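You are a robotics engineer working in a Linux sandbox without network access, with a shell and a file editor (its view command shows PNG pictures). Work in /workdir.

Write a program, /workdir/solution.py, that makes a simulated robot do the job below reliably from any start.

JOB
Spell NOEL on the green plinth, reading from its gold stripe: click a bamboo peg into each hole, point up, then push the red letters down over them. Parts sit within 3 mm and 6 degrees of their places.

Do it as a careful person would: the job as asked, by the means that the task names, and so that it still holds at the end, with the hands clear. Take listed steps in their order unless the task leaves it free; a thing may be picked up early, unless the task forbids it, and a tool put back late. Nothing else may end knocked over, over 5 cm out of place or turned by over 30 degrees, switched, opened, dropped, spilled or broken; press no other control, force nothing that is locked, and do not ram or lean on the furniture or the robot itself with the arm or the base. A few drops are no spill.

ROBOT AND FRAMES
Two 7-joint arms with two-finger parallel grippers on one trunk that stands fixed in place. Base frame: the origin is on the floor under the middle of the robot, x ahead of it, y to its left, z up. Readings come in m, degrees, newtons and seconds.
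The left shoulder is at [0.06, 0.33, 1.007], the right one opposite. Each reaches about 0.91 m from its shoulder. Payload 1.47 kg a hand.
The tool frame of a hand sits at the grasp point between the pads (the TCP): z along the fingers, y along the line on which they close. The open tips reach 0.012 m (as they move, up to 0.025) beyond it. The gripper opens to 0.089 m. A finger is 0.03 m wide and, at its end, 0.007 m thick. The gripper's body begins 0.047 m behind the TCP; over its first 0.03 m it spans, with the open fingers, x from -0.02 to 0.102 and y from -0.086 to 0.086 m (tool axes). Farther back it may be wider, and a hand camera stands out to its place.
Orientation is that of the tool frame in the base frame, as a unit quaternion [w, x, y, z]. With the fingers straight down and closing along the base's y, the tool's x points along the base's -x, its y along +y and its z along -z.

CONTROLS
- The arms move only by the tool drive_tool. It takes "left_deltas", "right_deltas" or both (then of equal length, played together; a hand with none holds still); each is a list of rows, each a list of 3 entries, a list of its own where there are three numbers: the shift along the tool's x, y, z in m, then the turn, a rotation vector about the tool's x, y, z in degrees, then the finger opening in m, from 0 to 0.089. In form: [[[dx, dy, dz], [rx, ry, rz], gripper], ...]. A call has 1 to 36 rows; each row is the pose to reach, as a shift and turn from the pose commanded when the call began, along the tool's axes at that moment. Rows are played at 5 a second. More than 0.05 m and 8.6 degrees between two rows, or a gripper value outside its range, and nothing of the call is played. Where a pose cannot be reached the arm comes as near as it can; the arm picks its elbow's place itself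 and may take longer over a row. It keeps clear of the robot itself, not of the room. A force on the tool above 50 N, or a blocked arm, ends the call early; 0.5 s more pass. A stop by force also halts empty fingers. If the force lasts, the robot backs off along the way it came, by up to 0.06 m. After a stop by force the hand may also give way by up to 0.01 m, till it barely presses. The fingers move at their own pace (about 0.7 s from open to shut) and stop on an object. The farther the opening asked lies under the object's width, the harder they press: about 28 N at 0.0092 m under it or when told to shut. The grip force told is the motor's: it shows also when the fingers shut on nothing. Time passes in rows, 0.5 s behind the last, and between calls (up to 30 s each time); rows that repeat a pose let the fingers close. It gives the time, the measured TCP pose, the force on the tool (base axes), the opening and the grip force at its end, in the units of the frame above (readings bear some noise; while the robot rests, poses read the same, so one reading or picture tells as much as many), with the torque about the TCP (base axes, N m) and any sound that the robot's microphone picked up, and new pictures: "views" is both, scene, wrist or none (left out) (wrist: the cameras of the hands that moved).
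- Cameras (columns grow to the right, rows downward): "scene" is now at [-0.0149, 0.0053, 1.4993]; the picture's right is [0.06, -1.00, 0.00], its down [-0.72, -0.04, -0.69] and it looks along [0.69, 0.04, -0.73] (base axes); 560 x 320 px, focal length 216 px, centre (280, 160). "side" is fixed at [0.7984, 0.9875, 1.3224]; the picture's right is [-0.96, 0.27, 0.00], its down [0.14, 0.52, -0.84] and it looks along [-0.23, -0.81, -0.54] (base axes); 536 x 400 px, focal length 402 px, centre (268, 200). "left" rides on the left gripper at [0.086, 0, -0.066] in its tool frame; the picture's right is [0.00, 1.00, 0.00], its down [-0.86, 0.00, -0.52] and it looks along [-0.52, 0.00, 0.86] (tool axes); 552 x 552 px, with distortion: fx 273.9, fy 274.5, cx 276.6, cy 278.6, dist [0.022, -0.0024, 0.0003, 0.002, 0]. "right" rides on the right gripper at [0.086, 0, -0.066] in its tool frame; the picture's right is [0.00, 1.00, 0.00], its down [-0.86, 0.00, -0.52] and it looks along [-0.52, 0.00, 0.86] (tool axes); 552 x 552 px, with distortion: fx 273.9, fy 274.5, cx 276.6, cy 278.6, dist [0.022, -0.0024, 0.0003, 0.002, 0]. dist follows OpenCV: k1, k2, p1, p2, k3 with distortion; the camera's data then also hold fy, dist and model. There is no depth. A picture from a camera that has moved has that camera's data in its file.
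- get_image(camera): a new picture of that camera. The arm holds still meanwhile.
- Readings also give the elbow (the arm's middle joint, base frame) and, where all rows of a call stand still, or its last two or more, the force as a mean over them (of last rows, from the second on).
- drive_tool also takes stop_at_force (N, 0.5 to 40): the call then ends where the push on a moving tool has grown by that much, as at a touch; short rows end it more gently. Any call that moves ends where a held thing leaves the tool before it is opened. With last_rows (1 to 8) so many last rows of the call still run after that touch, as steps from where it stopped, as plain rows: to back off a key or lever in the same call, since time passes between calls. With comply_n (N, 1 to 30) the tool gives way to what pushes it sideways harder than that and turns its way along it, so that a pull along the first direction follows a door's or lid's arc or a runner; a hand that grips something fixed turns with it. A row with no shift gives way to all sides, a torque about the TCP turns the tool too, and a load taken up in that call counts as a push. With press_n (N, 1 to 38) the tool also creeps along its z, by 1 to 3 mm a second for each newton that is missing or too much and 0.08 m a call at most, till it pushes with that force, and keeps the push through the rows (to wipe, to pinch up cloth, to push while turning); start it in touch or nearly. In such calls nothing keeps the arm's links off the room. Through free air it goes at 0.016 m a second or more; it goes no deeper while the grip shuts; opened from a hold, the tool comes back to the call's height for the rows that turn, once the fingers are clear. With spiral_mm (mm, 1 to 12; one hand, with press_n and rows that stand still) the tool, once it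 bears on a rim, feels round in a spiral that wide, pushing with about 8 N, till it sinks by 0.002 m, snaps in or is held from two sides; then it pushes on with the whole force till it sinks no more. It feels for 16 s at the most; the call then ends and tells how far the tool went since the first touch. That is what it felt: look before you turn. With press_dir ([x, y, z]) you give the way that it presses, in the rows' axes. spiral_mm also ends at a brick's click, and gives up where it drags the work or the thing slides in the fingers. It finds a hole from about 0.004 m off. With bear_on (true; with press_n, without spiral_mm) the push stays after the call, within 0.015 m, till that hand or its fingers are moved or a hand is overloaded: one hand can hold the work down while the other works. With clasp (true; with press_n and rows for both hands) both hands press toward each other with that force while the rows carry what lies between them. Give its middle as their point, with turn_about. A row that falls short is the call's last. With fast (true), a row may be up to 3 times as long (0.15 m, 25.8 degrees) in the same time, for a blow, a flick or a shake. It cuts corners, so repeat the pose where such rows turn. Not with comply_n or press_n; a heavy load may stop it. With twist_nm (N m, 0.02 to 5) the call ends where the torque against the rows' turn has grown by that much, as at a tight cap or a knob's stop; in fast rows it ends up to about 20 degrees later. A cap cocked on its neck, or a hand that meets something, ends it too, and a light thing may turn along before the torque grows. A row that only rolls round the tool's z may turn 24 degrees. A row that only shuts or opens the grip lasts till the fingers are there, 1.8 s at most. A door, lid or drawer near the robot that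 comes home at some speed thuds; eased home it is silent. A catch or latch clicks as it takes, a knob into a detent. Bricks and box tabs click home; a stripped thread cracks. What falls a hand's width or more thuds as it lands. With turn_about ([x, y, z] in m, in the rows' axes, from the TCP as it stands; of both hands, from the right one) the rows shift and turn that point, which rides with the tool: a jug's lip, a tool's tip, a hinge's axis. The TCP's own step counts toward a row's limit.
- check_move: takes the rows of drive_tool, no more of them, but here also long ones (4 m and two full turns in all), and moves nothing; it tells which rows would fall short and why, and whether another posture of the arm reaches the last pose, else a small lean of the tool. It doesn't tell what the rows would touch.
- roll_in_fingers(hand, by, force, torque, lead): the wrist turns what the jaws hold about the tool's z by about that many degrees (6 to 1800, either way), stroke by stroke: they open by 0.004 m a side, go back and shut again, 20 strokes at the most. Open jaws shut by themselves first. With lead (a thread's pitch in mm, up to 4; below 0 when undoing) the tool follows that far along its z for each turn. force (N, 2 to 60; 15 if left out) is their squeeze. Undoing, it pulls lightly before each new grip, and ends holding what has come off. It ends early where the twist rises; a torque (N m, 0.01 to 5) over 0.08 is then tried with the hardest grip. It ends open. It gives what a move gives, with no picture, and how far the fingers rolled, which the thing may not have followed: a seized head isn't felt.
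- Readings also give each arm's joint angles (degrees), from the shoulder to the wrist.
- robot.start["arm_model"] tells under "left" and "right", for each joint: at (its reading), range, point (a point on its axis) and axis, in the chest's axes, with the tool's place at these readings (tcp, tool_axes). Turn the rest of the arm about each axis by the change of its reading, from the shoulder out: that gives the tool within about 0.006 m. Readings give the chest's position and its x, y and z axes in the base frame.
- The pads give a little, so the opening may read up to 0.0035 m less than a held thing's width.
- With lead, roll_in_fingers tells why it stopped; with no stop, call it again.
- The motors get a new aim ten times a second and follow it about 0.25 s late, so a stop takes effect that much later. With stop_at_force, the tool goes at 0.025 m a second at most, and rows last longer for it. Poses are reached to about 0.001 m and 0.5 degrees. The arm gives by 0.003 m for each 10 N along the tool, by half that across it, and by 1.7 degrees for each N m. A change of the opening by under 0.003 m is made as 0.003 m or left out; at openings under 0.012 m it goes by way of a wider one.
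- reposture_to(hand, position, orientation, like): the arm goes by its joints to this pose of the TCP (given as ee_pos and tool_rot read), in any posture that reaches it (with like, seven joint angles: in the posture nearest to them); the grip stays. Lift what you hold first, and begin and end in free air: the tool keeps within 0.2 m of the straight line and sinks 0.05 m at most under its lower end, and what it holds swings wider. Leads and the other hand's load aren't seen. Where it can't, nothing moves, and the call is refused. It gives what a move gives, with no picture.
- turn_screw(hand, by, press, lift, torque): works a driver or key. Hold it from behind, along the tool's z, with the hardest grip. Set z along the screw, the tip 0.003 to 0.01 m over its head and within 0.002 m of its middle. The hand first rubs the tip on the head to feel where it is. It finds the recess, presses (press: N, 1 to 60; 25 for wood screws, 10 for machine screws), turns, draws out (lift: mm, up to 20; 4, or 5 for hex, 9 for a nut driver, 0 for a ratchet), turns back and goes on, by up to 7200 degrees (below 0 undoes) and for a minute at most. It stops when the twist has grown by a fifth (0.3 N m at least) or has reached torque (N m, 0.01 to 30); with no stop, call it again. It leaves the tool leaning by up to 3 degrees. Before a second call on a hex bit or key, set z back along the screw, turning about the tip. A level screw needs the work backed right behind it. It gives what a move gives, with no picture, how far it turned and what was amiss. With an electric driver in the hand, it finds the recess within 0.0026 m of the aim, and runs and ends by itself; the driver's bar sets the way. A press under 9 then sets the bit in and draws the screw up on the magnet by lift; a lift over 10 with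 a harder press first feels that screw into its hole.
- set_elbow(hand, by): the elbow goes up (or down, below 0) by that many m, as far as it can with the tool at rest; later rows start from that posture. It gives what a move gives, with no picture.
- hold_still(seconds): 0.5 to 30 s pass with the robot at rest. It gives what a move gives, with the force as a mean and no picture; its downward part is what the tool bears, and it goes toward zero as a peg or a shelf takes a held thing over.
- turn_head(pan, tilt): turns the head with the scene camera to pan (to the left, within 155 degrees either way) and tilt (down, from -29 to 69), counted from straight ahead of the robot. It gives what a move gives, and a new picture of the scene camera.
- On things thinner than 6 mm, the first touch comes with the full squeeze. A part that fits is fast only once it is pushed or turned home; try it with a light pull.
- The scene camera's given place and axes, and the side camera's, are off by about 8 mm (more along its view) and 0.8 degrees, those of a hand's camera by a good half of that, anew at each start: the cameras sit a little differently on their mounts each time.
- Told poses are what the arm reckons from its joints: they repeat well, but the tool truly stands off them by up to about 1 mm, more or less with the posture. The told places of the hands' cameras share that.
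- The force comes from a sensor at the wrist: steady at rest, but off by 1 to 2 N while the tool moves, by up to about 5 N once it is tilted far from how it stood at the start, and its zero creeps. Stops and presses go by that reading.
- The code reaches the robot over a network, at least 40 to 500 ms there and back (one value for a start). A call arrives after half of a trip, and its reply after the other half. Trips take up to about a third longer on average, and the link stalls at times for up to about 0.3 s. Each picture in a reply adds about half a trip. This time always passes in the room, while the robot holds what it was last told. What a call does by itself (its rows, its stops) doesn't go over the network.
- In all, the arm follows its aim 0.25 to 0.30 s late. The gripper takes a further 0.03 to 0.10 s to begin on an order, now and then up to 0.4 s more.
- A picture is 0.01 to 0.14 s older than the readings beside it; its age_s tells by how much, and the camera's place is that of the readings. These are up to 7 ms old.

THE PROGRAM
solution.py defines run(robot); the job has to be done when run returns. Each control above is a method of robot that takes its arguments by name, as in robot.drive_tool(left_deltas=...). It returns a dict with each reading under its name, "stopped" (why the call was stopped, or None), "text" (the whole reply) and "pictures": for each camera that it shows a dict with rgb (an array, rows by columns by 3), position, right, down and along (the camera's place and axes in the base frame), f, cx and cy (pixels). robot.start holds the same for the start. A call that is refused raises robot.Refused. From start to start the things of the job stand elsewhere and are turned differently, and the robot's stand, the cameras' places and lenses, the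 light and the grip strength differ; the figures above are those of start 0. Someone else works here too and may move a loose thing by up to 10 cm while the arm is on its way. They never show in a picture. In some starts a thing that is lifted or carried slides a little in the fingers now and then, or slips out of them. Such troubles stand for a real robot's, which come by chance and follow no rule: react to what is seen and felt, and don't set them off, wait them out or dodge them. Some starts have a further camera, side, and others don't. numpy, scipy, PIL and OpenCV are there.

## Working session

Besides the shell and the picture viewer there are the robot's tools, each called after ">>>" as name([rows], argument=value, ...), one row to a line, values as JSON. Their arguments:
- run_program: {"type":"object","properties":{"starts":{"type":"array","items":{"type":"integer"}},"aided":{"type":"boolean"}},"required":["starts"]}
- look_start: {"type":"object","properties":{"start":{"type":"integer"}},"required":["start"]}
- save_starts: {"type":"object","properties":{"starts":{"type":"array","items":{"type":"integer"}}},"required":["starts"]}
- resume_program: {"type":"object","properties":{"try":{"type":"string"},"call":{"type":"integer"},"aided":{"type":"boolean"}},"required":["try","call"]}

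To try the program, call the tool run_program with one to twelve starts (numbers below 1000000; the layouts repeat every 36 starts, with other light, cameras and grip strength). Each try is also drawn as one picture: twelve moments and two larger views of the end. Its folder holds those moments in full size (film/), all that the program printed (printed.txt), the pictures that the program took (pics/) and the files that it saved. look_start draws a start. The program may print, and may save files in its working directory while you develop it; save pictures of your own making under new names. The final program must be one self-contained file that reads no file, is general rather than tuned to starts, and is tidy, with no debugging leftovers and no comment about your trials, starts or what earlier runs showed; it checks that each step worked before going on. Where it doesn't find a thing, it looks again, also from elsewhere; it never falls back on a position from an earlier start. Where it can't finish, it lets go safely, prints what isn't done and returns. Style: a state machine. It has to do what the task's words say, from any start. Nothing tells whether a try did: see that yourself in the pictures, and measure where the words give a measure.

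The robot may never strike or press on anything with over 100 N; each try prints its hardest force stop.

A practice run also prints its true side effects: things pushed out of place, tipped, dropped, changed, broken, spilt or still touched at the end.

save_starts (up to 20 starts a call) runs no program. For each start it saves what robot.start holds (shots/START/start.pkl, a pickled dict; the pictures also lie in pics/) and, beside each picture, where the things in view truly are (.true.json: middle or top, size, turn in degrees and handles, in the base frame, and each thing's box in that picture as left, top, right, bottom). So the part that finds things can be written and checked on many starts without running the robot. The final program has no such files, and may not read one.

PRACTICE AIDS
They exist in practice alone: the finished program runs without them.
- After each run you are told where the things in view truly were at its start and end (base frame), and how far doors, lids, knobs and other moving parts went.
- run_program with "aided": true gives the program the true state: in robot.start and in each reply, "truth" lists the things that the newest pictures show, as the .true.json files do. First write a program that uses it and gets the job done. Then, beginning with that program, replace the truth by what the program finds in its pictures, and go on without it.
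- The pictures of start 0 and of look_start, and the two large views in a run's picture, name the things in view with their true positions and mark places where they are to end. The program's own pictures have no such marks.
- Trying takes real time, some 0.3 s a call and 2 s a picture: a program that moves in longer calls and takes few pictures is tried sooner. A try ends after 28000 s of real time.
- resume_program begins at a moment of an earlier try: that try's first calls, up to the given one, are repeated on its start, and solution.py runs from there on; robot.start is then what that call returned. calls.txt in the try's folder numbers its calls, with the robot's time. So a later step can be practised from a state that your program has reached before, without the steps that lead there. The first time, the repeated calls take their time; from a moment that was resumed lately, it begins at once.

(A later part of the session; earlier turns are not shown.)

```bash
cd /workdir && wc -l src/*.py && cat build.sh && cat src/a_geometry.py src/b_arm.py src/c_view.py
```

```text
   171 src/a_geometry.py
   225 src/b_arm.py
   148 src/c_view.py
   106 src/d_plinth.py
   130 src/e_solids.py
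   309 src/f_things.py
   139 src/g_room.py
   277 src/h_plans.py
   263 src/i_scene.py
   636 src/j_job.py
  2404 total
#!/bin/bash
# usage: build.sh [dev]
cd /workdir; cat src/*.py > solution.py; [ "$1" = dev ] && cat dev/harness.py $2 >> solution.py
mkdir -p backup; cp solution.py backup/$(date +%d_%H%M%S).py; python -m py_compile solution.py && wc -l solution.py
"""Spell NOEL on the green plinth: click the pegs into its holes, then push the letters over them.

Lengths are in metres, angles in degrees, and poses are 4 x 4 matrices in the base frame.
The frames of the plinth and of a letter have x to the reader's right, y away from the
reader and z up.  The job itself is the state machine `Job` at the end of the file.
"""
import collections
import enum
import functools
import itertools
import math
from dataclasses import dataclass, replace

import cv2
import numpy as np
from scipy import ndimage
from scipy.optimize import least_squares
from scipy.spatial.transform import Rotation

MM = 0.001
X, Y, Z = np.eye(3)
DOWN = np.diag([-1.0, 1.0, -1.0])      # fingers down, hand camera on the robot's side


class Trouble(Exception):
    """A step did not work out; the job looks again and goes on."""


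# ---------------------------------------------------------------------------- geometry

def rot(axis, degrees):
    return Rotation.from_rotvec(np.asarray(axis, float) * math.radians(degrees)).as_matrix()


def pose(position=(0, 0, 0), rotation=np.eye(3)):
    """One pose, or a stack of them if the arguments are stacks."""
    position, rotation = np.asarray(position, float), np.asarray(rotation, float)
    result = np.zeros(np.broadcast_shapes(position.shape[:-1], rotation.shape[:-2]) + (4, 4))
    result[..., :3, :3], result[..., :3, 3], result[..., 3, 3] = rotation, position, 1
    return result


def inverse(frame):
    return np.linalg.inv(frame)


def apply(frame, points):
    """Points given in a frame (or in each of a stack of frames), as seen from outside it."""
    points = np.asarray(points)
    moved = np.atleast_2d(points) @ np.swapaxes(frame[..., :3, :3], -1, -2) + frame[..., None, :3, 3]
    return moved[..., 0, :] if points.ndim == 1 else moved


def raised(frame, height):
    return pose(Z * height) @ frame


def nudge(six):
    """The pose of a shift and a rotation vector in radians."""
    return pose(six[:3], Rotation.from_rotvec(six[3:]).as_matrix())


def turn_of(frame):
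    return Rotation.from_matrix(frame[..., :3, :3]).as_rotvec(degrees=True)


def apart(first, second):
    """Distance and angle between two poses."""
    step = inverse(first) @ second
    return np.linalg.norm(step[..., :3, 3], axis=-1), np.linalg.norm(turn_of(step), axis=-1)


def unit(vector):
    return vector / (np.linalg.norm(vector, axis=-1, keepdims=True) + 1e-12)


def heading_of(vector):
    return np.degrees(np.arctan2(vector[..., 1], vector[..., 0]))


def slant_of(vector):
    """Angle between a unit vector and straight up."""
    return np.degrees(np.arccos(np.clip(vector[..., 2], -1, 1)))


def wrapped(degrees):
    return (degrees + 180) % 360 - 180


def pointing(heading, tilt):
    """Tool orientation with the fingers tilted from straight down toward a heading."""
    return rot(Z, heading) @ rot(Y, -tilt) @ DOWN


def swing_and_twist(frame):
    """A tool orientation as a twist about the vertical, followed by a swing away from it."""
    fingers = frame[:3, 2]
    swing = unit(np.cross(-Z, fingers)) * math.radians(slant_of(-fingers))
    rest = Rotation.from_rotvec(-swing).as_matrix() @ frame[:3, :3] @ DOWN
    return swing, heading_of(rest[:, 0])


def glide(start, end, long_way=False, step=0.03):
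    """Tool poses along a straight line, without the start, close enough to be played as rows."""
    (swing0, twist0), (swing1, twist1) = swing_and_twist(start), swing_and_twist(end)
    twist = wrapped(twist1 - twist0)
    if long_way:
        twist -= math.copysign(360, twist)
    shift = end[:3, 3] - start[:3, 3]
    angle = math.hypot(twist, math.degrees(np.linalg.norm(swing1 - swing0)))
    count = max(1, math.ceil(np.linalg.norm(shift) / step), math.ceil(angle / 7))
    part = np.arange(1, count + 1)[:, None] / count
    turns = (Rotation.from_rotvec(swing0 + part * (swing1 - swing0))
             * Rotation.from_rotvec(Z * np.radians(twist0 + part * twist)))
    return pose(start[:3, 3] + part * shift, turns.as_matrix() @ DOWN)


def backed(tool, distance):
    """A tool pose drawn back along its fingers."""
    return tool @ pose(-Z * distance)


def block(xs, ys, zs):
    """The corners of a box with limits in millimetres, as a 2 x 2 x 2 x 3 array."""
    return np.array(list(itertools.product(xs, ys, zs)), float).reshape(2, 2, 2, 3) * MM


def skin(corners, spacing):
    """Points all over the faces of a block."""
    lengths = [np.linalg.norm(np.diff(corners, axis=k), axis=-1).max() for k in range(3)]
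    parts = [np.linspace(0, 1, math.ceil(length / spacing) + 1) for length in lengths]
    points = np.einsum('ai,bj,ck,ijkd->abcd', *[np.c_[1 - p, p] for p in parts], corners)
    outer = np.ones(points.shape[:3], bool)
    outer[1:-1, 1:-1, 1:-1] = False
    return points[outer]


# ---------------------------------------------------------------------------- the hand

WIDE_OPEN = 0.089
CAMERA_PLACE = np.array([0.086, 0.0, -0.066])
CAMERA_AIM = 17                        # from the fingers' direction to the free part of the picture
HAND_BODY = [block((-22, 32), (-55, 55), (-110, -48)), block((-38, 38), (-55, 55), (-165, -110)),
             block((-57, -22), (-19, 19), (-122, -82)), block((72, 114), (-16, 16), (-102, -60)),
             block((32, 80), (-14, 14), (-128, -88)), block((-42, 42), (-42, 42), (-290, -165))]


def finger_reach(opening):
    """How far the finger tips lie beyond the TCP."""
    return np.interp(opening / MM, [0, 8, 20, 40, 70, 89], [24.2, 24.9, 25.1, 24.1, 18.6, 11.8]) * MM


def finger_blocks(opening):
    inner, tip = opening / MM / 2, finger_reach(opening) / MM
    bend_y = np.interp(opening / MM, [8, 30, 70, 89], [57, 67, 82, 88])
    bend_z = np.interp(opening / MM, [8, 30, 70, 89], [-44, -50, -65, -75])
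    link = block((-7, 7), (inner, bend_y), (bend_z - 14, bend_z + 6))
    link[:, 0, 1, 1:] = np.array([inner + 18, tip - 44]) * MM
    link[:, 0, 0, 1] = 0.02
    finger = [block((-15, 15), (inner, inner + 7), (tip - 42, tip)),
              block((-8, 8), (inner + 7, inner + 14), (tip - 44, tip - 11)),
              block((-13, 13), (inner, inner + 18), (tip - 56, tip - 43)), link]
    return finger + [part * [1, -1, 1] for part in finger]


@functools.lru_cache(None)
def hand_points(opening):
    return np.vstack([skin(part, 0.007) for part in finger_blocks(opening)]
                     + [skin(part, 0.014) for part in HAND_BODY])


# ---------------------------------------------------------------------------- the arms

class Kinematics:
    """The arm model, for many postures (rows of seven angles in radians) at once."""

    ARM_LENGTH, WRIST_OFFSET, HAND_LENGTH = 0.649, 0.076, 0.247

    def __init__(self, model, chest):
        self.at = np.radians(model['at'])
        self.limits = np.radians(np.array(model['range']) + [7, -7]).T
        self.points = np.array(model['point']) + chest
        self.axes = unit(np.array(model['axis']))
        self.tool = pose(np.array(model['tcp']) + chest,
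                         Rotation.from_matrix(np.array(model['tool_axes']).T).as_matrix())
        self.cross = np.array([np.cross(np.eye(3), axis) for axis in self.axes])
        self.shoulder = self.points[0]

    def forward(self, postures):
        """The tool's pose, and a point on each joint's axis with that axis."""
        angles = (postures - self.at)[..., None, None]
        turns = np.eye(3) + np.sin(angles) * self.cross + (1 - np.cos(angles)) * (self.cross @ self.cross)
        rotation, shift, points, axes = np.tile(np.eye(3), (len(postures), 1, 1)), 0, [], []
        for joint in range(7):
            points.append(rotation @ self.points[joint] + shift)
            axes.append(rotation @ self.axes[joint])
            rotation = rotation @ turns[:, joint]
            shift = points[-1] - rotation @ self.points[joint]
        return pose(shift, rotation) @ self.tool, np.stack(points, 1), np.stack(axes, 1)

    def solve(self, goal, postures, rounds):
        """Postures moved toward the goal, and how far each of them stays off it."""
        for round_ in range(rounds + 1):
            tool, points, axes = self.forward(postures)
            error = np.hstack([goal[:3, 3] - tool[:, :3, 3],
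                               0.3 * np.radians(turn_of(goal @ inverse(tool)))])
            miss = np.linalg.norm(error, axis=1)
            if round_ == rounds or miss.max() < 0.3 * MM:
                return postures, miss
            slope = np.concatenate([np.cross(axes, tool[:, None, :3, 3] - points), 0.3 * axes], 2)
            normal = np.swapaxes(slope, 1, 2) @ slope + 2e-4 * np.eye(6)
            step = (slope @ np.linalg.solve(normal, error[..., None]))[..., 0]
            step *= np.minimum(1, 0.4 / (np.abs(step).max(1, keepdims=True) + 1e-9))
            postures = np.clip(postures + step, *self.limits)

    def strain(self, postures):
        """How far postures are from an easy one with the elbow up."""
        elbow_drop = 0.3 + self.shoulder[2] - self.forward(postures)[1][:, 3, 2]
        return (4 * elbow_drop + 20 * np.maximum(0, elbow_drop - 0.22) + 0.15 * (postures[:, [0, 2, 4]] ** 2).sum(1)
                + 2 * np.maximum(0, 0.3 - postures[:, 5]) + 2 * np.maximum(0, np.abs(postures[:, 6]) - 2.7))

    def postures_for(self, goal):
        """Up to six postures with the elbow up that reach the goal, the easiest first."""
        facing = math.radians(heading_of(goal[:3, 3] - self.shoulder)) * self.axes[0, 2]
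        seeds = [[facing + 0.6 * lean, 0.5, -lean, 1.4, wrist, 1.1, roll]
                 for lean in (-0.7, 0, 0.7) for wrist in (-1, 0, 1) for roll in (-2.3, 0, 2.3)]
        postures, miss = self.solve(goal, np.array(seeds), 25)
        strain, kept = self.strain(postures), []
        for index in np.argsort(strain):
            if miss[index] < MM and strain[index] < 3 and len(kept) < 6 \
                    and all(np.abs(postures[index] - other).max() > 0.3 for other in kept):
                kept.append(postures[index])
        return np.reshape(kept, (-1, 7))

    def follow(self, postures, path):
        """The postures along a path, from each of those that can follow it without a jump."""
        trails = np.array(postures)[:, None]
        rolls = self.roll(np.concatenate([self.forward(trails[:1, 0])[0], path]))
        if np.abs(np.diff(rolls)).max(initial=0) > 180:
            return trails[:0]
        for goal in path:
            if len(trails):
                moved, miss = self.solve(goal, trails[:, -1], 5)
                good = (miss < 2 * MM) & (np.abs(moved - trails[:, -1]).max(1) < 0.6)
                trails = np.concatenate([trails, moved[:, None]], 1)[good]
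        return trails

    def links(self, posture):
        """Shoulder, elbow, wrist, the back of the hand and the TCP."""
        tool, joints, _ = self.forward(posture.reshape(1, 7))
        return np.vstack([joints[0, [0, 3, 4]], apply(tool[0], [[0, 0, -self.HAND_LENGTH], [0, 0, 0]])])

    def shoulder_from_wrist(self, tools):
        """Where the shoulder lies from the back of the hand, along the tool's axes."""
        return np.einsum('...i,...ij->...j', self.shoulder - tools[..., :3, 3], tools[..., :3, :3]) \
            + Z * self.HAND_LENGTH

    def spare_reach(self, tools):
        """By how much the arm could be shorter and still reach these poses."""
        x, y, z = np.moveaxis(self.shoulder_from_wrist(tools), -1, 0)
        return self.ARM_LENGTH - np.hypot(z, np.hypot(x, y) - self.WRIST_OFFSET)

    def roll(self, tools):
        """About the angle of the last joint; its stops lie where the camera faces the shoulder."""
        return heading_of(-self.shoulder_from_wrist(tools))

    def effort(self, tools):
        """A rough cost of holding these poses; infinite for those out of reach."""
        spare, tilt = self.spare_reach(tools), slant_of(-tools[..., :3, 2])
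        bend = slant_of(-unit(self.shoulder_from_wrist(tools)))
        cost = ((tilt / 60) ** 2 + 1.5 * np.clip(1 - spare / 0.04, 0, 1) ** 2
                + np.clip((np.abs(self.roll(tools)) - 150) / 20, 0, 2) + np.clip((50 - bend) / 20, 0, 2))
        return np.where((spare > 0.004) & (tilt < 77), cost, np.inf)

    def within_reach(self, tool, spare=0.02):
        """The pose, drawn level toward the shoulder as far as is needed to reach it."""
        inward = unit((self.shoulder - tool[:3, 3]) * [1, 1, 0])
        tools = pose(np.arange(0, 0.3, 0.005)[:, None] * inward) @ tool
        return tools[np.argmax(self.spare_reach(tools) >= spare)]


class Arm:
    """One arm: its readings, its commanded pose and the calls that move it."""

    def __init__(self, robot, readings, side):
        self.robot, self.readings, self.side = robot, readings, side
        self.outward = 1 if side == 'left' else -1
        self.model = Kinematics(readings['arm_model'][side], np.array(readings['chest position']))
        self.commanded, self.opening = self.tool, WIDE_OPEN
        self.mount_error = np.eye(4)
        self.board_yellow, self.board_warmth = 0.32, 0.15       # the board's colour in this hand's camera
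        self.clicks = 0                         # heard while this arm worked

    def note(self, reply):
        self.readings.update(reply)
        self.clicks += 'snap' in str(reply.get('heard'))

    def read(self, name):
        return self.readings[f'{self.side}_{name}']

    @property
    def tool(self):
        w, x, y, z = self.read('tool_rot')
        return pose(self.read('ee_pos'), Rotation.from_quat([x, y, z, w]).as_matrix())

    @property
    def posture(self):
        return np.radians([self.read('joint angles')])

    @property
    def width(self):
        return self.read('grip_width')

    @property
    def links(self):
        return self.model.links(self.posture)

    def rows(self, path):
        """The rows for a path; their rotation vectors grow on past half a turn."""
        steps, rows, turned = inverse(self.commanded) @ path, [], 0 * Z
        for shift, turn in zip(steps[:, :3, 3], turn_of(steps)):
            ways = np.array([turn, turn - 360 * unit(turn)])
            turned = ways[np.linalg.norm(ways - turned, axis=1).argmin()]
            rows.append([shift.tolist(), turned.tolist(), float(self.opening)])
        return rows

    def drive(self, path, touching=False, **options):
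        """Play a path of tool poses; the reply of the last call tells whether it was stopped."""
        for first in range(0, len(path), 36):
            part = np.asarray(path[first:first + 36])
            reply = self.robot.drive_tool(**{f'{self.side}_deltas': self.rows(part)}, **options)
            self.note(reply)
            self.commanded = part[-1]
            if reply['stopped'] or 'press_n' in options:
                self.commanded = self.tool
                return reply
        distance, angle = apart(self.commanded, self.tool)
        if not touching and (distance > 2 * MM or angle > 1.5):
            self.note(self.robot.hold_still(seconds=0.5))
            distance, angle = apart(self.commanded, self.tool)
            if distance > 2 * MM or angle > 1.5:
                self.commanded = self.tool
        return reply

    def move(self, path, **options):
        """Play a path through free air, and make sure that the tool has come to its end."""
        reply = self.drive([*path, path[-1]], **options)
        if not reply['stopped'] and not self.is_at(path[-1], 1.5 * MM):
            reply = self.drive(glide(self.commanded, path[-1]))
        if reply['stopped'] or not self.is_at(path[-1], 6 * MM):
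            raise Trouble(f"the {self.side} hand did not get there ({reply['stopped'] or 'out of reach'})")

    def can_follow(self, path):
        """Ask the robot whether the hand would get along a path."""
        picked = np.unique(np.linspace(0, len(path) - 1, 36).round().astype(int))
        reply = self.robot.check_move(**{f'{self.side}_deltas': self.rows(np.asarray(path)[picked])})
        return f'{self.side} hand would fall short' not in reply

    def move_to(self, goal, step=0.03, **options):
        self.move(glide(self.commanded, goal, step=step), **options)

    def touch_down(self, goal, force):
        """Go slowly straight down to a goal, or until the push has grown by a force."""
        above = raised(goal, self.commanded[2, 3] - goal[2, 3])
        return self.drive([*glide(above, goal, step=1.2 * MM), goal], touching=True, stop_at_force=force)

    def press(self, force, give, stirring):
        """Press straight down while stirring (rows of mm ahead and aside), and give way to a push from the side."""
        aside = self.commanded[:3, 1]
        path = pose(np.asarray(stirring) * MM @ [unit(np.cross(aside, Z)), aside]) @ self.commanded
        self.drive(path, press_n=force, comply_n=give, press_dir=(-self.commanded[2, :3]).tolist())
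        self.note(self.robot.hold_still(seconds=0.5))
        self.commanded = self.tool

    def is_at(self, goal, tolerance):
        distance, angle = apart(goal, self.tool)
        return distance < tolerance and angle < tolerance / MM

    def open_to(self, opening):
        if opening != self.opening:
            self.opening = opening
            self.drive([self.commanded] * 2, touching=True)

    def reposture(self, goal, posture):
        """Go by the joints; False if the robot finds no way."""
        x, y, z, w = Rotation.from_matrix(goal[:3, :3]).as_quat()
        try:
            reply = self.robot.reposture_to(hand=self.side, position=goal[:3, 3].tolist(),
                                            orientation=[w, x, y, z], like=np.degrees(posture).tolist())
        except self.robot.Refused:
            return False
        self.note(reply)
        self.commanded = goal if self.is_at(goal, 2 * MM) and not reply['stopped'] else self.tool
        return self.is_at(goal, 0.01)


# ---------------------------------------------------------------------------- pictures

class View:
    """An undistorted picture with its camera, and what the robot hides of it."""

    def __init__(self, picture, arms, carrier=None):
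        self.carrier = carrier
        self.told = pose(picture['position'], Rotation.from_matrix(
            np.array([picture['right'], picture['down'], picture['along']]).T).as_matrix())
        self.focal = np.array([picture['f'], picture.get('fy', picture['f'])])
        self.centre = np.array([picture['cx'], picture['cy']]) - 0.5
        rgb = np.ascontiguousarray(picture['rgb'])
        if 'dist' in picture:
            matrix = np.vstack([np.c_[np.diag(self.focal), self.centre], Z])
            maps = cv2.initUndistortRectifyMap(matrix, np.array(picture['dist']), None, matrix,
                                               rgb.shape[1::-1], cv2.CV_32FC1)
            rgb = cv2.remap(rgb, *maps, cv2.INTER_CUBIC, borderMode=cv2.BORDER_REPLICATE)
        self.rgb = cv2.GaussianBlur(rgb.astype(np.float32), (0, 0), 0.7)
        self.shape = rgb.shape[:2]
        self.arms = [(arm is carrier, arm.tool, arm.width, arm.links) for arm in arms]

    @property
    def camera(self):
        return self.told @ self.carrier.mount_error if self.carrier else self.told

    def project(self, points, camera=None):
        """Pixels of points; those behind the camera land far outside the picture."""
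        camera = self.camera if camera is None else camera
        seen = (points - camera[:3, 3]) @ camera[:3, :3]
        pixels = seen[..., :2] / np.maximum(seen[..., 2:], 1e-3) * self.focal + self.centre
        return np.where(seen[..., 2:] > 1e-3, np.clip(pixels, -5000, 5000), -5000)

    def scale_at(self, points):
        """Pixels per metre at these points."""
        return self.focal[0] / np.maximum(self.depths(points), 0.02)

    def on_level(self, pixels, height):
        """Where the rays of pixels meet a level plane."""
        camera = self.camera
        rays = np.c_[(pixels - self.centre) / self.focal, np.ones(len(pixels))] @ camera[:3, :3].T
        return camera[:3, 3] + rays * ((height - camera[2, 3]) / np.minimum(rays[:, 2:], -1e-3))

    def sample(self, image, points, outside=0.0):
        """Values of an image of this view's size at the pixels of points."""
        return sample(np.asarray(image, np.float32), self.project(points), outside)

    def sees(self, points):
        return self.sample(self.hidden, points, outside=1) < 0.5

    def cover(self, blocks):
        """Mask of what convex solids, each given by its corners, cover of the picture."""
        mask = np.zeros(self.shape, np.uint8)
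        for corners in blocks:
            points = skin(corners, 0.04)
            points = points[self.depths(points) > 0.015]
            if len(points) > 2:
                cv2.fillConvexPoly(mask, cv2.convexHull(np.rint(self.project(points)).astype(np.int32)), 1)
        return mask

    def recalibrated(self):
        for name in ('hidden', 'red', 'bamboo', 'pale'):
            self.__dict__.pop(name, None)

    def depths(self, points):
        camera = self.camera
        return (points - camera[:3, 3]) @ camera[:3, 2]

    def hidden(self):
        mask = np.zeros(self.shape, np.uint8)
        for own, tool, width, links in self.arms:
            parts = finger_blocks(width) + ([] if own else HAND_BODY)
            mask |= cv2.dilate(self.cover([apply(tool, part) for part in parts]), disc(7 if own else 3))
            if own:
                mask[-70:] = 1
                continue
            for start, end in itertools.pairwise(links[:4]):
                for point in np.linspace(start, end, 12):
                    if self.scale_at(point) < self.focal[0] / 0.08:
                        cv2.circle(mask, np.rint(self.project(point)).astype(int).tolist(),
                                   int(0.075 * self.scale_at(point)), 1, -1)
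        return mask > 0

    def green(self):
        red, green, blue = np.moveaxis(self.rgb, 2, 0)
        return (green > 1.25 * red + 2) & (green > 1.05 * blue)

    def wood(self):
        red, green, blue = np.moveaxis(self.rgb, 2, 0)
        return (red > 1.03 * green) & (red < 1.8 * green) & (green > 1.14 * blue) & (red > 25)

    def yellow(self):
        """Yellowness, the same in light and shadow: white < table < board < bamboo < gold."""
        return np.log((self.rgb[..., :2].min(2).clip(0) + 4) / (self.rgb[..., 2].clip(0) + 4))

    @property
    def warmth(self):
        """Red against green: bamboo < board < rack, each of them more so in shadow."""
        return np.log((self.rgb[..., 0].clip(0) + 4) / (self.rgb[..., 1].clip(0) + 4))

    def red(self):
        """From 1 on the letters' red to -1 on other colours, and 0 where the picture can't tell."""
        red, others = self.rgb[..., 0], self.rgb[..., 1:].max(2)
        redness = np.clip((red - 1.9 * others - 4) / (0.3 * red + 4), -1, 1)
        doubt = np.where(self.hidden, 0, np.where(grown(self.green, 1), 0.3, 1))
        return np.where(redness < 0, redness * doubt, redness).astype(np.float32)

    def bamboo(self):
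        """The same for the colour of the pegs."""
        over_board = self.yellow - self.carrier.board_yellow
        gold = grown(cv2.blur(over_board, (3, 3)) > 0.42, 2)
        straw = over_board - np.clip(self.warmth - self.carrier.board_warmth, -0.02, 0.12)
        likeness = cv2.morphologyEx(np.clip((straw - 0.06) / 0.03, -1, 1), cv2.MORPH_CLOSE, disc(2))
        unsure = gold | (likeness < 0) & (self.hidden | grown(self.red > 0, 1))
        return np.where(unsure, 0, likeness).astype(np.float32)

    def pale(self):
        """The same for white, grey and black, which belong to neither the table nor the kit."""
        pale = (self.yellow < self.carrier.board_yellow - 0.2) & ~self.green
        return np.where(self.hidden | grown(self.red > 0, 1), 0, 2 * pale - 1).astype(np.float32)


def grown(mask, radius):
    return cv2.dilate(mask.astype(np.uint8), disc(radius)) > 0


def disc(radius):
    return cv2.getStructuringElement(cv2.MORPH_ELLIPSE, (2 * radius + 1,) * 2)


def sample(image, pixels, outside=0.0):
    """Interpolated values of a float32 image at an array of pixels of any shape."""
    flat = pixels.reshape(-1, 2).astype(np.float32)
    padded = np.pad(flat, ((0, -len(flat) % 256 if len(flat) else 256), (0, 0))).reshape(-1, 256, 2)
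    values = cv2.remap(image, padded, None, cv2.INTER_LINEAR, borderValue=(outside,) * 3)
    return values.reshape(-1, *image.shape[2:])[:len(flat)].reshape(pixels.shape[:-1] + image.shape[2:])


def level_grid(xs, ys, height):
    return np.stack(np.broadcast_arrays(xs[:, None], ys[None], height), -1)
```

```bash
cd /workdir && cat src/j_job.py | head -420
```

```text
# ---------------------------------------------------------------------------- the job

State = enum.Enum('State', """FIND_PLINTH SURVEY CHOOSE FIND_LETTERS CHECK_ENDS FIND_PEGS APPROACH GRIP CARRY
                              CHECK_GRIP AIM_PEG ENTER_HOLE SINK_PEG PRESS_PEG PUSH_LETTER SET_DOWN LET_GO
                              INSPECT_PEGS INSPECT_SIGN RECOVER PUT_AWAY FINISH DONE""")


class Job:
    """The state machine: each state is the method of its name, and gives the next state."""

    MOST_TROUBLES, MOST_MOVES, MOST_SEARCHES = 25, 60, 12
    ON_POINTS = 0.017                           # a letter that stays so high rests on the pegs' points
    STILL = np.zeros((12, 2))                   # ways to stir a peg, in mm ahead and aside
    SPIRAL = np.array([(0.6 + row / 20) * np.array([1.3, 0.8]) * (rot(Z, 40 * row) @ X)[:2] for row in range(36)])
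    ROCKING = np.array([(3 * math.sin(row * math.pi / 12), 0.8 * math.sin(row * math.pi / 2)) for row in range(25)])

    def __init__(self, robot):
        self.robot, self.readings = robot, dict(robot.start)
        self.arms = [Arm(robot, self.readings, side) for side in ('left', 'right')]
        self.scene = Scene(self.arms)
        self.eyes = Eyes(robot, self.readings, self.scene)
        self.thing = self.move = None           # what is being moved, and how
        self.holding = self.pegs_inspected = False
        self.unsure_ends = set()                # letters that may be the other way up
        self.tries = collections.Counter()

    def run(self):
        state = State.FIND_PLINTH
        while state is not State.DONE:
            try:
                state = getattr(self, state.name.lower())()
            except (Trouble, self.robot.Refused) as trouble:
                print(f'{state.name}: {trouble}')
                state = State.RECOVER if self.may_try('trouble', self.MOST_TROUBLES) else State.FINISH

    def may_try(self, what, limit):
        self.tries[what] += 1
        return self.tries[what] <= limit

    def may_repeat(self, what, limit):
        """The same, counted anew for each move."""
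        return self.may_try((self.tries['move'], what), limit)

    # ------------------------------------------------------------------------ looking

    def find_plinth(self):
        """Find the plinth roughly: in the first pictures, else with the hands aside and the head turned."""
        if not self.may_try(State.FIND_PLINTH, 5):
            return State.FINISH
        pictures = self.robot.start['pictures']
        if self.tries[State.FIND_PLINTH] > 1:
            for arm in self.arms:
                self.eyes.park(arm)
            pan = (0, 25, -25, 0)[self.tries[State.FIND_PLINTH] - 2]
            self.readings.update(self.robot.turn_head(pan=pan, tilt=45))
            views = [View(self.readings['pictures']['scene'], self.arms), *map(self.eyes.picture, self.arms)]
        else:
            views = [View(pictures['scene'], self.arms), *(View(pictures[a.side], self.arms, a) for a in self.arms)]
        plinth = spot_plinth(views)
        if plinth is None:
            return State.FIND_PLINTH
        self.scene.set_plinth(plinth)
        return State.SURVEY

    def survey(self):
        """Look all over the table with both hands; the holes give the plinth's pose and the cameras' mounts."""
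        scene, eyes, sightings = self.scene, self.eyes, []
        eyes.views = []
        for arm in self.arms:
            for aside, *aim in ((0, -45, 45, 0.32, 0), (0, 0, 70, 0.24, -70), (0, 20, 70, 0.24, -170),
                                (0, 50, 45, 0.32, -170), (0.3, 40, 40, 0.32), (0.31, -40, 40, 0.32)):
                view = eyes.look(arm, apply(scene.plinth, [-arm.outward * aside, -0.04, 0]), *aim)
                match = view and match_holes(view, scene.plinth)
                if match:
                    sightings.append((view, *match[:2]))
                    if len(sightings) == 1:
                        scene.set_plinth(match[2])
            if sum(view.carrier is arm for view, _, _ in sightings) < 2:
                print(f'The {arm.side} camera does not find the holes.')
                return State.FIND_PLINTH
        plinth, residual = calibrate(sightings, scene.plinth, self.arms)
        if residual > 0.4:
            print('The sightings of the holes do not agree.')
            return State.FIND_PLINTH
        for view in eyes.views:
            view.recalibrated()
        scene.set_plinth(plinth)
        scene.clutter = Relief(0.0).plus([find_clutter(eyes.views, plinth)])
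        self.spot_standing_pegs(eyes.views)
        return State.CHOOSE

    def spot_standing_pegs(self, views):
        """Add the pegs that the views show in the rack or in the plinth's holes."""
        scene = self.scene
        for peg in [*(Peg(pose(slot + Z * RACK_SHOWING), slot[2]) for slot in apply(scene.plinth, RACK_HOLES)),
                    *(Peg(scene.in_hole(hole, 0.01), scene.top, hole) for hole in scene.open_holes)]:
            if len(scene.pegs) < len(HOLES) and all(apart(peg.frame, other.frame)[0] > 0.01 for other in scene.pegs):
                evidence = scene.evidence(views, peg)
                frame = evidence.refine(peg, peg.frame, UPRIGHT)
                if evidence.fits(peg, frame, 0.35) and np.linalg.norm((frame - peg.frame)[:2, 3]) < 3 * MM:
                    scene.pegs.append(peg)
                    if peg.hole is not None:
                        peg.frame = frame

    def look_around(self, target, distance, round_):
        """Three pictures of a place; each round takes them from other sides."""
        arm, self.eyes.views = self.eyes.nearer_arm(target), self.eyes.views[-3:]
        for heading, pitch in ((-60, 40), (0, 70), (60, 40)) if round_ % 2 else ((-100, 55), (0, 35), (100, 55)):
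            self.eyes.look(arm, target, heading, pitch, distance)

    def sweep(self, round_):
        """A place to search: the middle of the board first, then farther out on both sides."""
        return apply(self.scene.plinth, [(0, -0.3, 0.3, -0.5, 0.5)[round_ % 5], -0.05, BOARD])

    def find_letters(self):
        """Find the lost letters in the pictures at hand, or take more."""
        scene, middle = self.scene, self.scene.plinth[:3, 3]
        sure, doubtful = {}, {}
        if len(self.eyes.views) >= 3:
            sure, doubtful = find_letters(self.eyes.views, list(scene.lost), scene.things(Shape),
                                          middle + [-0.25, -0.65, TABLE], middle + [0.28, 0.65, 0.14], scene.top)
        for shape, frame in sure.items():
            scene.put(shape, frame)
            self.tries[shape, 'search'] = 0
            if len(shape.look_alikes) > 1 and not self.settle_ends(shape, self.eyes.views):
                if abs(frame[2, 2]) > 0.9:
                    scene.put(shape, max(frame @ shape.look_alikes, key=lambda turned: turned[2, 2]))
                else:
                    self.unsure_ends.add(shape)
        for shape, last_seen in list(scene.lost.items())[:1]:
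            if not self.may_try((shape, 'search'), self.MOST_SEARCHES):
                print(f'The {shape.name} cannot be found.')
                del scene.lost[shape]
                break
            round_ = self.tries[shape, 'search']
            if shape in doubtful and round_ % 3:
                self.look_around(doubtful[shape][:3, 3], 0.24, round_)
            else:
                self.look_around(last_seen if round_ == 1 and last_seen is not None else self.sweep(round_), 0.3, round_)
        return State.CHOOSE

    def settle_ends(self, shape, views):
        """Turn a letter's pose the way round in which its holes are at its foot; False if no end was seen."""
        ways = self.scene.letters[shape] @ shape.look_alikes[:2]
        lead, others = 0.0, self.scene.things(Shape, shape)
        for view, (sign, frame) in itertools.product(views, zip((1, -1), ways)):
            contrast = hole_contrast(view, shape, frame, others)
            lead += 0 if contrast is None else sign * (contrast - 0.3)
        if abs(lead) > 0.1:
            self.scene.put(shape, ways[int(lead < 0)])
        return abs(lead) > 0.1

    def check_ends(self):
        """Look at the ends of a letter that reads the same both ways up."""
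        shape = self.unsure_ends.pop()
        if shape not in self.scene.letters:
            return State.CHOOSE
        ways = self.scene.letters[shape] @ shape.look_alikes[:2]
        arm, views = self.eyes.nearer_arm(ways[0, :3, 3]), []
        ways = sorted(ways, key=lambda frame: -frame[:3, 2] @ unit(frame[:3, 3] - arm.model.shoulder))
        for (turn, distance), frame in itertools.product(((0, 0.17), (25, 0.14), (-25, 0.2)), ways):
            end = apply(frame, -Z * LETTER_SIZE[2] / 2)
            pitch = max(slant_of(frame[:3, 2]) - 90, 30)
            if self.eyes.go_to_view(arm, end, heading_of(frame[:3, 2]) + turn, pitch, distance):
                views.append(self.eyes.picture(arm))
                if not self.measure(shape, views[-1:], AT_REST) or self.settle_ends(shape, views):
                    break
        return State.CHOOSE

    def measure(self, thing, views, hold):
        """Bring a thing's pose up to date; if the views show that it has gone, it is lost."""
        evidence = self.scene.evidence(views, thing)
        frame = evidence.refine(thing, self.scene.frame_of(thing), hold)
        misfit = evidence.misfit(thing, frame)
        if misfit is not None and misfit > thing.tolerance:
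            print(f'The {thing.name} is not where it was.')
            self.scene.lose(thing)
            self.eyes.views = list(views)
            return False
        if misfit is not None:
            self.scene.put(thing, frame)
        return True

    def letters_stay(self, views):
        """Whether all letters that the views show are still about where they were."""
        for shape, frame in self.scene.things(Shape, self.thing):
            misfit = self.scene.evidence(views, shape).misfit(shape, frame)
            if misfit is not None and misfit > 0.4:
                print(f'The {shape.name} has been moved.')
                self.scene.lose(shape)
                self.eyes.views = list(views)
        return not self.scene.lost

    def find_pegs(self):
        """Find the lost pegs in the pictures at hand, or take more: near ones where something shows."""
        scene, views, leads = self.scene, self.eyes.views[-6:], []
        if len(views) >= 3:
            self.spot_standing_pegs(views)
            found, leads = find_pegs(views, scene.pegs, scene.plinth, min(self.tries[State.FIND_PEGS] / 4, 1))
            found = [peg for peg in found if self.may_try(tuple(peg.frame[:3, 3].round(2)), 4)]
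            scene.pegs += found[:len(HOLES) - len(scene.pegs)]
        if len(scene.pegs) == len(HOLES):
            self.tries[State.FIND_PEGS] = 0
        elif self.may_try(State.FIND_PEGS, self.MOST_SEARCHES):
            round_ = self.tries[State.FIND_PEGS]
            lead = next((lead for lead in leads if self.may_repeat(tuple(lead.round(2)), 2)), None)
            if lead is not None:
                self.look_around(lead, 0.15, round_)
            elif round_ == 1 and scene.peg_last_seen is not None:
                self.look_around(scene.peg_last_seen * [1, 1, 0] + Z * scene.top, 0.22, round_)
            else:
                self.look_around(self.sweep(round_), 0.26, round_)
        return State.CHOOSE

    def inspect_pegs(self):
        """See from two sides that each peg stands in its hole, and all the way down."""
        scene = self.scene
        views = [view for arm in self.arms
                 if (view := self.eyes.look(arm, apply(scene.plinth, [-0.07 * arm.outward, 0, 0.01]), -5, 30, 0.25))]
        covered = [hole for shape in scene.seated for hole in shape.holes]
        self.pegs_inspected = True
        for peg in [peg for peg in scene.pegs if peg.hole not in covered]:
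            if self.measure(peg, views, UPRIGHT) and peg.showing > PEG_LENGTH - HOLE_DEPTH + 2.5 * MM:
                print(f'The peg in hole {peg.hole + 1} stands proud.')
                peg.home = not self.may_try(('proud', peg.hole), 2)
        self.letters_stay(views)
        return State.CHOOSE

    def is_seated(self, shape):
        step = min(inverse(np.array(self.scene.seats(shape))) @ self.scene.letters[shape],
                   key=lambda step: np.linalg.norm(turn_of(step)))
        return (np.abs(step[:3, 3]) < [0.006, 0.006, 0.0035]).all() and np.linalg.norm(turn_of(step)) < 6

    def inspect_sign(self):
        """See from two sides that each letter sits in its place."""
        scene, target = self.scene, apply(self.scene.plinth, Z * 0.05)
        views = [view for arm in self.arms if (view := self.eyes.look(arm, target, -10, 25, 0.3))]
        seated = set(scene.seated)
        for shape in seated:
            if self.measure(shape, views, ANYHOW) and not self.is_seated(shape):
                print(f'The {shape.name} does not sit right.')
                scene.seated.remove(shape)
        return State.FINISH if scene.seated == seated else State.CHOOSE

    # ------------------------------------------------------------------------ deciding

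    def choose(self):
        """What is unknown comes first, then the pegs, then the letters."""
        scene = self.scene
        self.thing = self.move = None
        if scene.lost:
            return State.FIND_LETTERS
        if self.unsure_ends:
            return State.CHECK_ENDS
        if len(scene.pegs) < len(HOLES) and self.tries[State.FIND_PEGS] <= self.MOST_SEARCHES:
            return State.FIND_PEGS
        if not all(peg.home for peg in scene.pegs):
            plans = itertools.chain(self.peg_plans(), self.clearing_plans())
        elif scene.open_holes:
            return State.FINISH
        elif not self.pegs_inspected:
            return State.INSPECT_PEGS
        elif scene.seated != set(scene.letters):
            plans = self.letter_plans()
        else:
            return State.INSPECT_SIGN
        self.thing, self.move = next((plan for plan in plans if plan[1]), (None, None))
        return State.APPROACH if self.move and self.may_try('move', self.MOST_MOVES) else State.FINISH

    def peg_plans(self):
        """A peg in a hole is pressed with the finger tips and in the grip by turns; only the grip frees a jam.

        Stray pegs come next.  Those in the rack go to the open holes in the same order, or else to any of them.
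        """
        scene = self.scene
        for peg in scene.pegs:
            if peg.hole is not None and not peg.home:
                grip_first = self.tries['press', peg.hole] % 2 or peg.showing > PEG_LENGTH - 0.009
                for grasps in (finger_presses(), standing_peg_grasps(14))[::-1 if grip_first else 1]:
                    yield peg, scene.plan_press(peg, grasps)[1]
        loose = sorted((peg for peg in scene.pegs if peg.hole is None), key=lambda peg: scene.local(peg.frame[:3, 3])[0])
        choices = [(peg, scene.open_holes) for peg in loose if peg.rim is None]
        choices += [(peg, [hole]) for peg, hole in zip(loose, scene.open_holes) if peg.rim is not None]
        choices += [(peg, scene.open_holes) for peg in loose if peg.rim is not None]
        for peg, holes in choices:
            yield peg, scene.plan_peg(peg, holes)[1]

    def clearing_plans(self):
        """Letters that are in the way of the pegs go farther off, the nearest first."""
        scene = self.scene
        wanted = [peg.frame[:3, 3] for peg in scene.pegs if not peg.home]
        wanted += [scene.in_hole(hole)[:3, 3] for hole in scene.open_holes]

        def gap(frame):
            return np.linalg.norm(frame[:3, 3] - wanted, axis=1).min()

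        for shape, frame in sorted(scene.letters.items(), key=lambda pair: gap(pair[1])):
            if shape not in scene.seated and gap(frame) < 0.2 and self.may_try((shape, 'aside'), 3):
                yield shape, scene.plan_aside(shape, suits=lambda place: gap(place) > gap(frame) + 0.04)[1]

    def letter_plans(self):
        """The letter that is easiest to seat comes first."""
        scene = self.scene
        for shape in set(scene.letters) - scene.seated:
            if self.is_seated(shape):
                scene.seated.add(shape)
        loose = [shape for shape in LETTERS if shape in scene.letters and shape not in scene.seated]
        for staging in (False, True):
            plans = [(*scene.plan_letter(shape, staging), shape) for shape in loose]
            for cost, move, shape in sorted(plans, key=lambda plan: plan[0]):
                if staging or cost < 2 * Planner.REGRASP:
                    yield shape, move

    def replan_in_hand(self, grasp):
        """Go on with the thing as it now sits in the fingers."""
        scene, thing, held = self.scene, self.thing, (self.move.arm, grasp)
        scene.put(thing, self.move.arm.commanded @ inverse(grasp.tool))
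        if isinstance(thing, Peg):
            wanted = [hole for hole in scene.open_holes if hole == self.move.target.hole]
            move = scene.plan_peg(thing, wanted, held)[1] or scene.plan_peg(thing, scene.open_holes, held)[1]
        else:
            move = self.pegs_inspected and scene.plan_letter(thing, True, held)[1] or scene.plan_aside(thing, held)[1]
        if not move:
            print(f'There is no way on with the {thing.name} as it sits in the fingers.')
            return State.PUT_AWAY
        self.move = move
        self.eyes.post_observer(move)
        return State.CARRY

    # ------------------------------------------------------------------------ moving things

    def blame(self, tool):
        self.scene.blamed.append((self.move.arm, tool))

    def approach(self):
        """Bring the open hand before the thing, and see that the thing is still there."""
        scene, move, arm, thing = self.scene, self.move, self.move.arm, self.thing
        self.eyes.post_observer(move)
        arm.open_to(move.grasp.opening)
        try:
            travel(arm, move.ready, scene.relief(), move.trail[0])
        except Trouble:
            self.blame(move.pick)
            raise
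        views = [self.eyes.picture(arm)]
        if not self.letters_stay(views):
            return State.CHOOSE
        before = scene.frame_of(thing)
        hold = AT_REST if isinstance(thing, Shape) or thing.rim is None else FAST if thing.hole is None else UPRIGHT
        if not self.measure(thing, views, hold):
            return State.CHOOSE
        distance, angle = apart(before, scene.frame_of(thing))
        if distance > 6 * MM or angle > 6:
            return State.CHOOSE
        move.source = replace(move.source, frame=scene.frame_of(thing) @ inverse(before) @ move.source.frame)
        if not arm.can_follow(move.path):
            self.blame(move.drop)
            return State.CHOOSE
        return State.GRIP if move.grasp.opening else State.PRESS_PEG

    def grip(self):
        """Reach around the thing and shut the fingers."""
        move, arm = self.move, self.move.arm
        self.eyes.views = []
        try:
            if isinstance(self.thing, Peg) and not self.thing.standing:
                arm.move(glide_through([arm.commanded, move.ready, raised(move.pick, 3 * MM)], 0.01), stop_at_force=6)
                arm.touch_down(raised(move.pick, -2 * MM), 2)
            else:
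                arm.move(glide_through([arm.commanded, move.ready, move.pick], 0.01), stop_at_force=6)
            arm.open_to(0.0)
            if not self.has_hold():
                raise Trouble(f'the fingers shut to {arm.width / MM:.0f} mm')
        except Trouble:
            self.blame(move.pick)
            arm.open_to(move.grasp.opening)
            arm.move_to(backed(arm.commanded, move.grasp.run_up))
            self.scene.lose(self.thing)
            raise
        self.holding = True
        return State.SINK_PEG if isinstance(self.thing, Peg) and self.thing.hole is not None else State.CARRY

    def has_hold(self):
        grasp = self.move.grasp
        return 0.6 * grasp.width < self.move.arm.width < grasp.span + 2 * MM

    def carry(self):
        """Take the thing to where it is checked before it is put in its place."""
        move = self.move
        if isinstance(self.thing, Peg):
            self.thing.rim = None
        move.arm.move([*glide_through(move.way_out, 0.01), *move.carry])
        return State.CHECK_GRIP

    def measure_slip(self, views):
        """How the held thing has slid and turned between the pads, as a pose in the tool's frame."""
        arm, grasp, thing = self.move.arm, self.move.grasp, self.thing
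        evidence, tool = self.scene.evidence(views, thing), arm.tool
        held = np.diag([1, min(arm.width / grasp.span, 1), 1, 1]) @ inverse(grasp.tool)
        hold = stiffness((0.02, MM, 0.02), (0.7, 25, 0.7), tool[:3, :3])
        frame = evidence.refine(thing, tool @ held, hold)
        if not evidence.fits(thing, frame, thing.tolerance / 2):
            pivot = pose(Z * (finger_reach(arm.width) - 0.012))
            slips = [pivot @ pose(np.array([x, 0, z]) * MM, rot(Y, angle)) @ inverse(pivot)
                     for angle in (0, -20, 20, -45, 45, -80, 80) for x, z in ((0, 0), (0, 18), (18, 0), (-18, 0))]
            frame = evidence.best(thing, [frame, *(tool @ slips @ held)], hold)
        if not evidence.fits(thing, frame, thing.tolerance):
            print(f'The {thing.name} in the hand is not seen well.')
            return np.eye(4)
        slip = inverse(tool) @ frame @ inverse(held)
        return pose(slip[:3, 3] * [1, 0, 1], rot(Y, turn_of(slip)[1]))

    def present_grasp(self):
        """The grasp as it is now.  A small slide of a letter, which the pictures overrate, only corrects the aim."""
        arm, grasp, thing = self.move.arm, self.move.grasp, self.thing
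        if not self.has_hold():
            raise Trouble(f'the {thing.name} has left the fingers')
        if isinstance(thing, Peg):
            return grasp
        tool = grasp.tool @ inverse(self.measure_slip([self.eyes.picture(each) for each in self.arms]))
```

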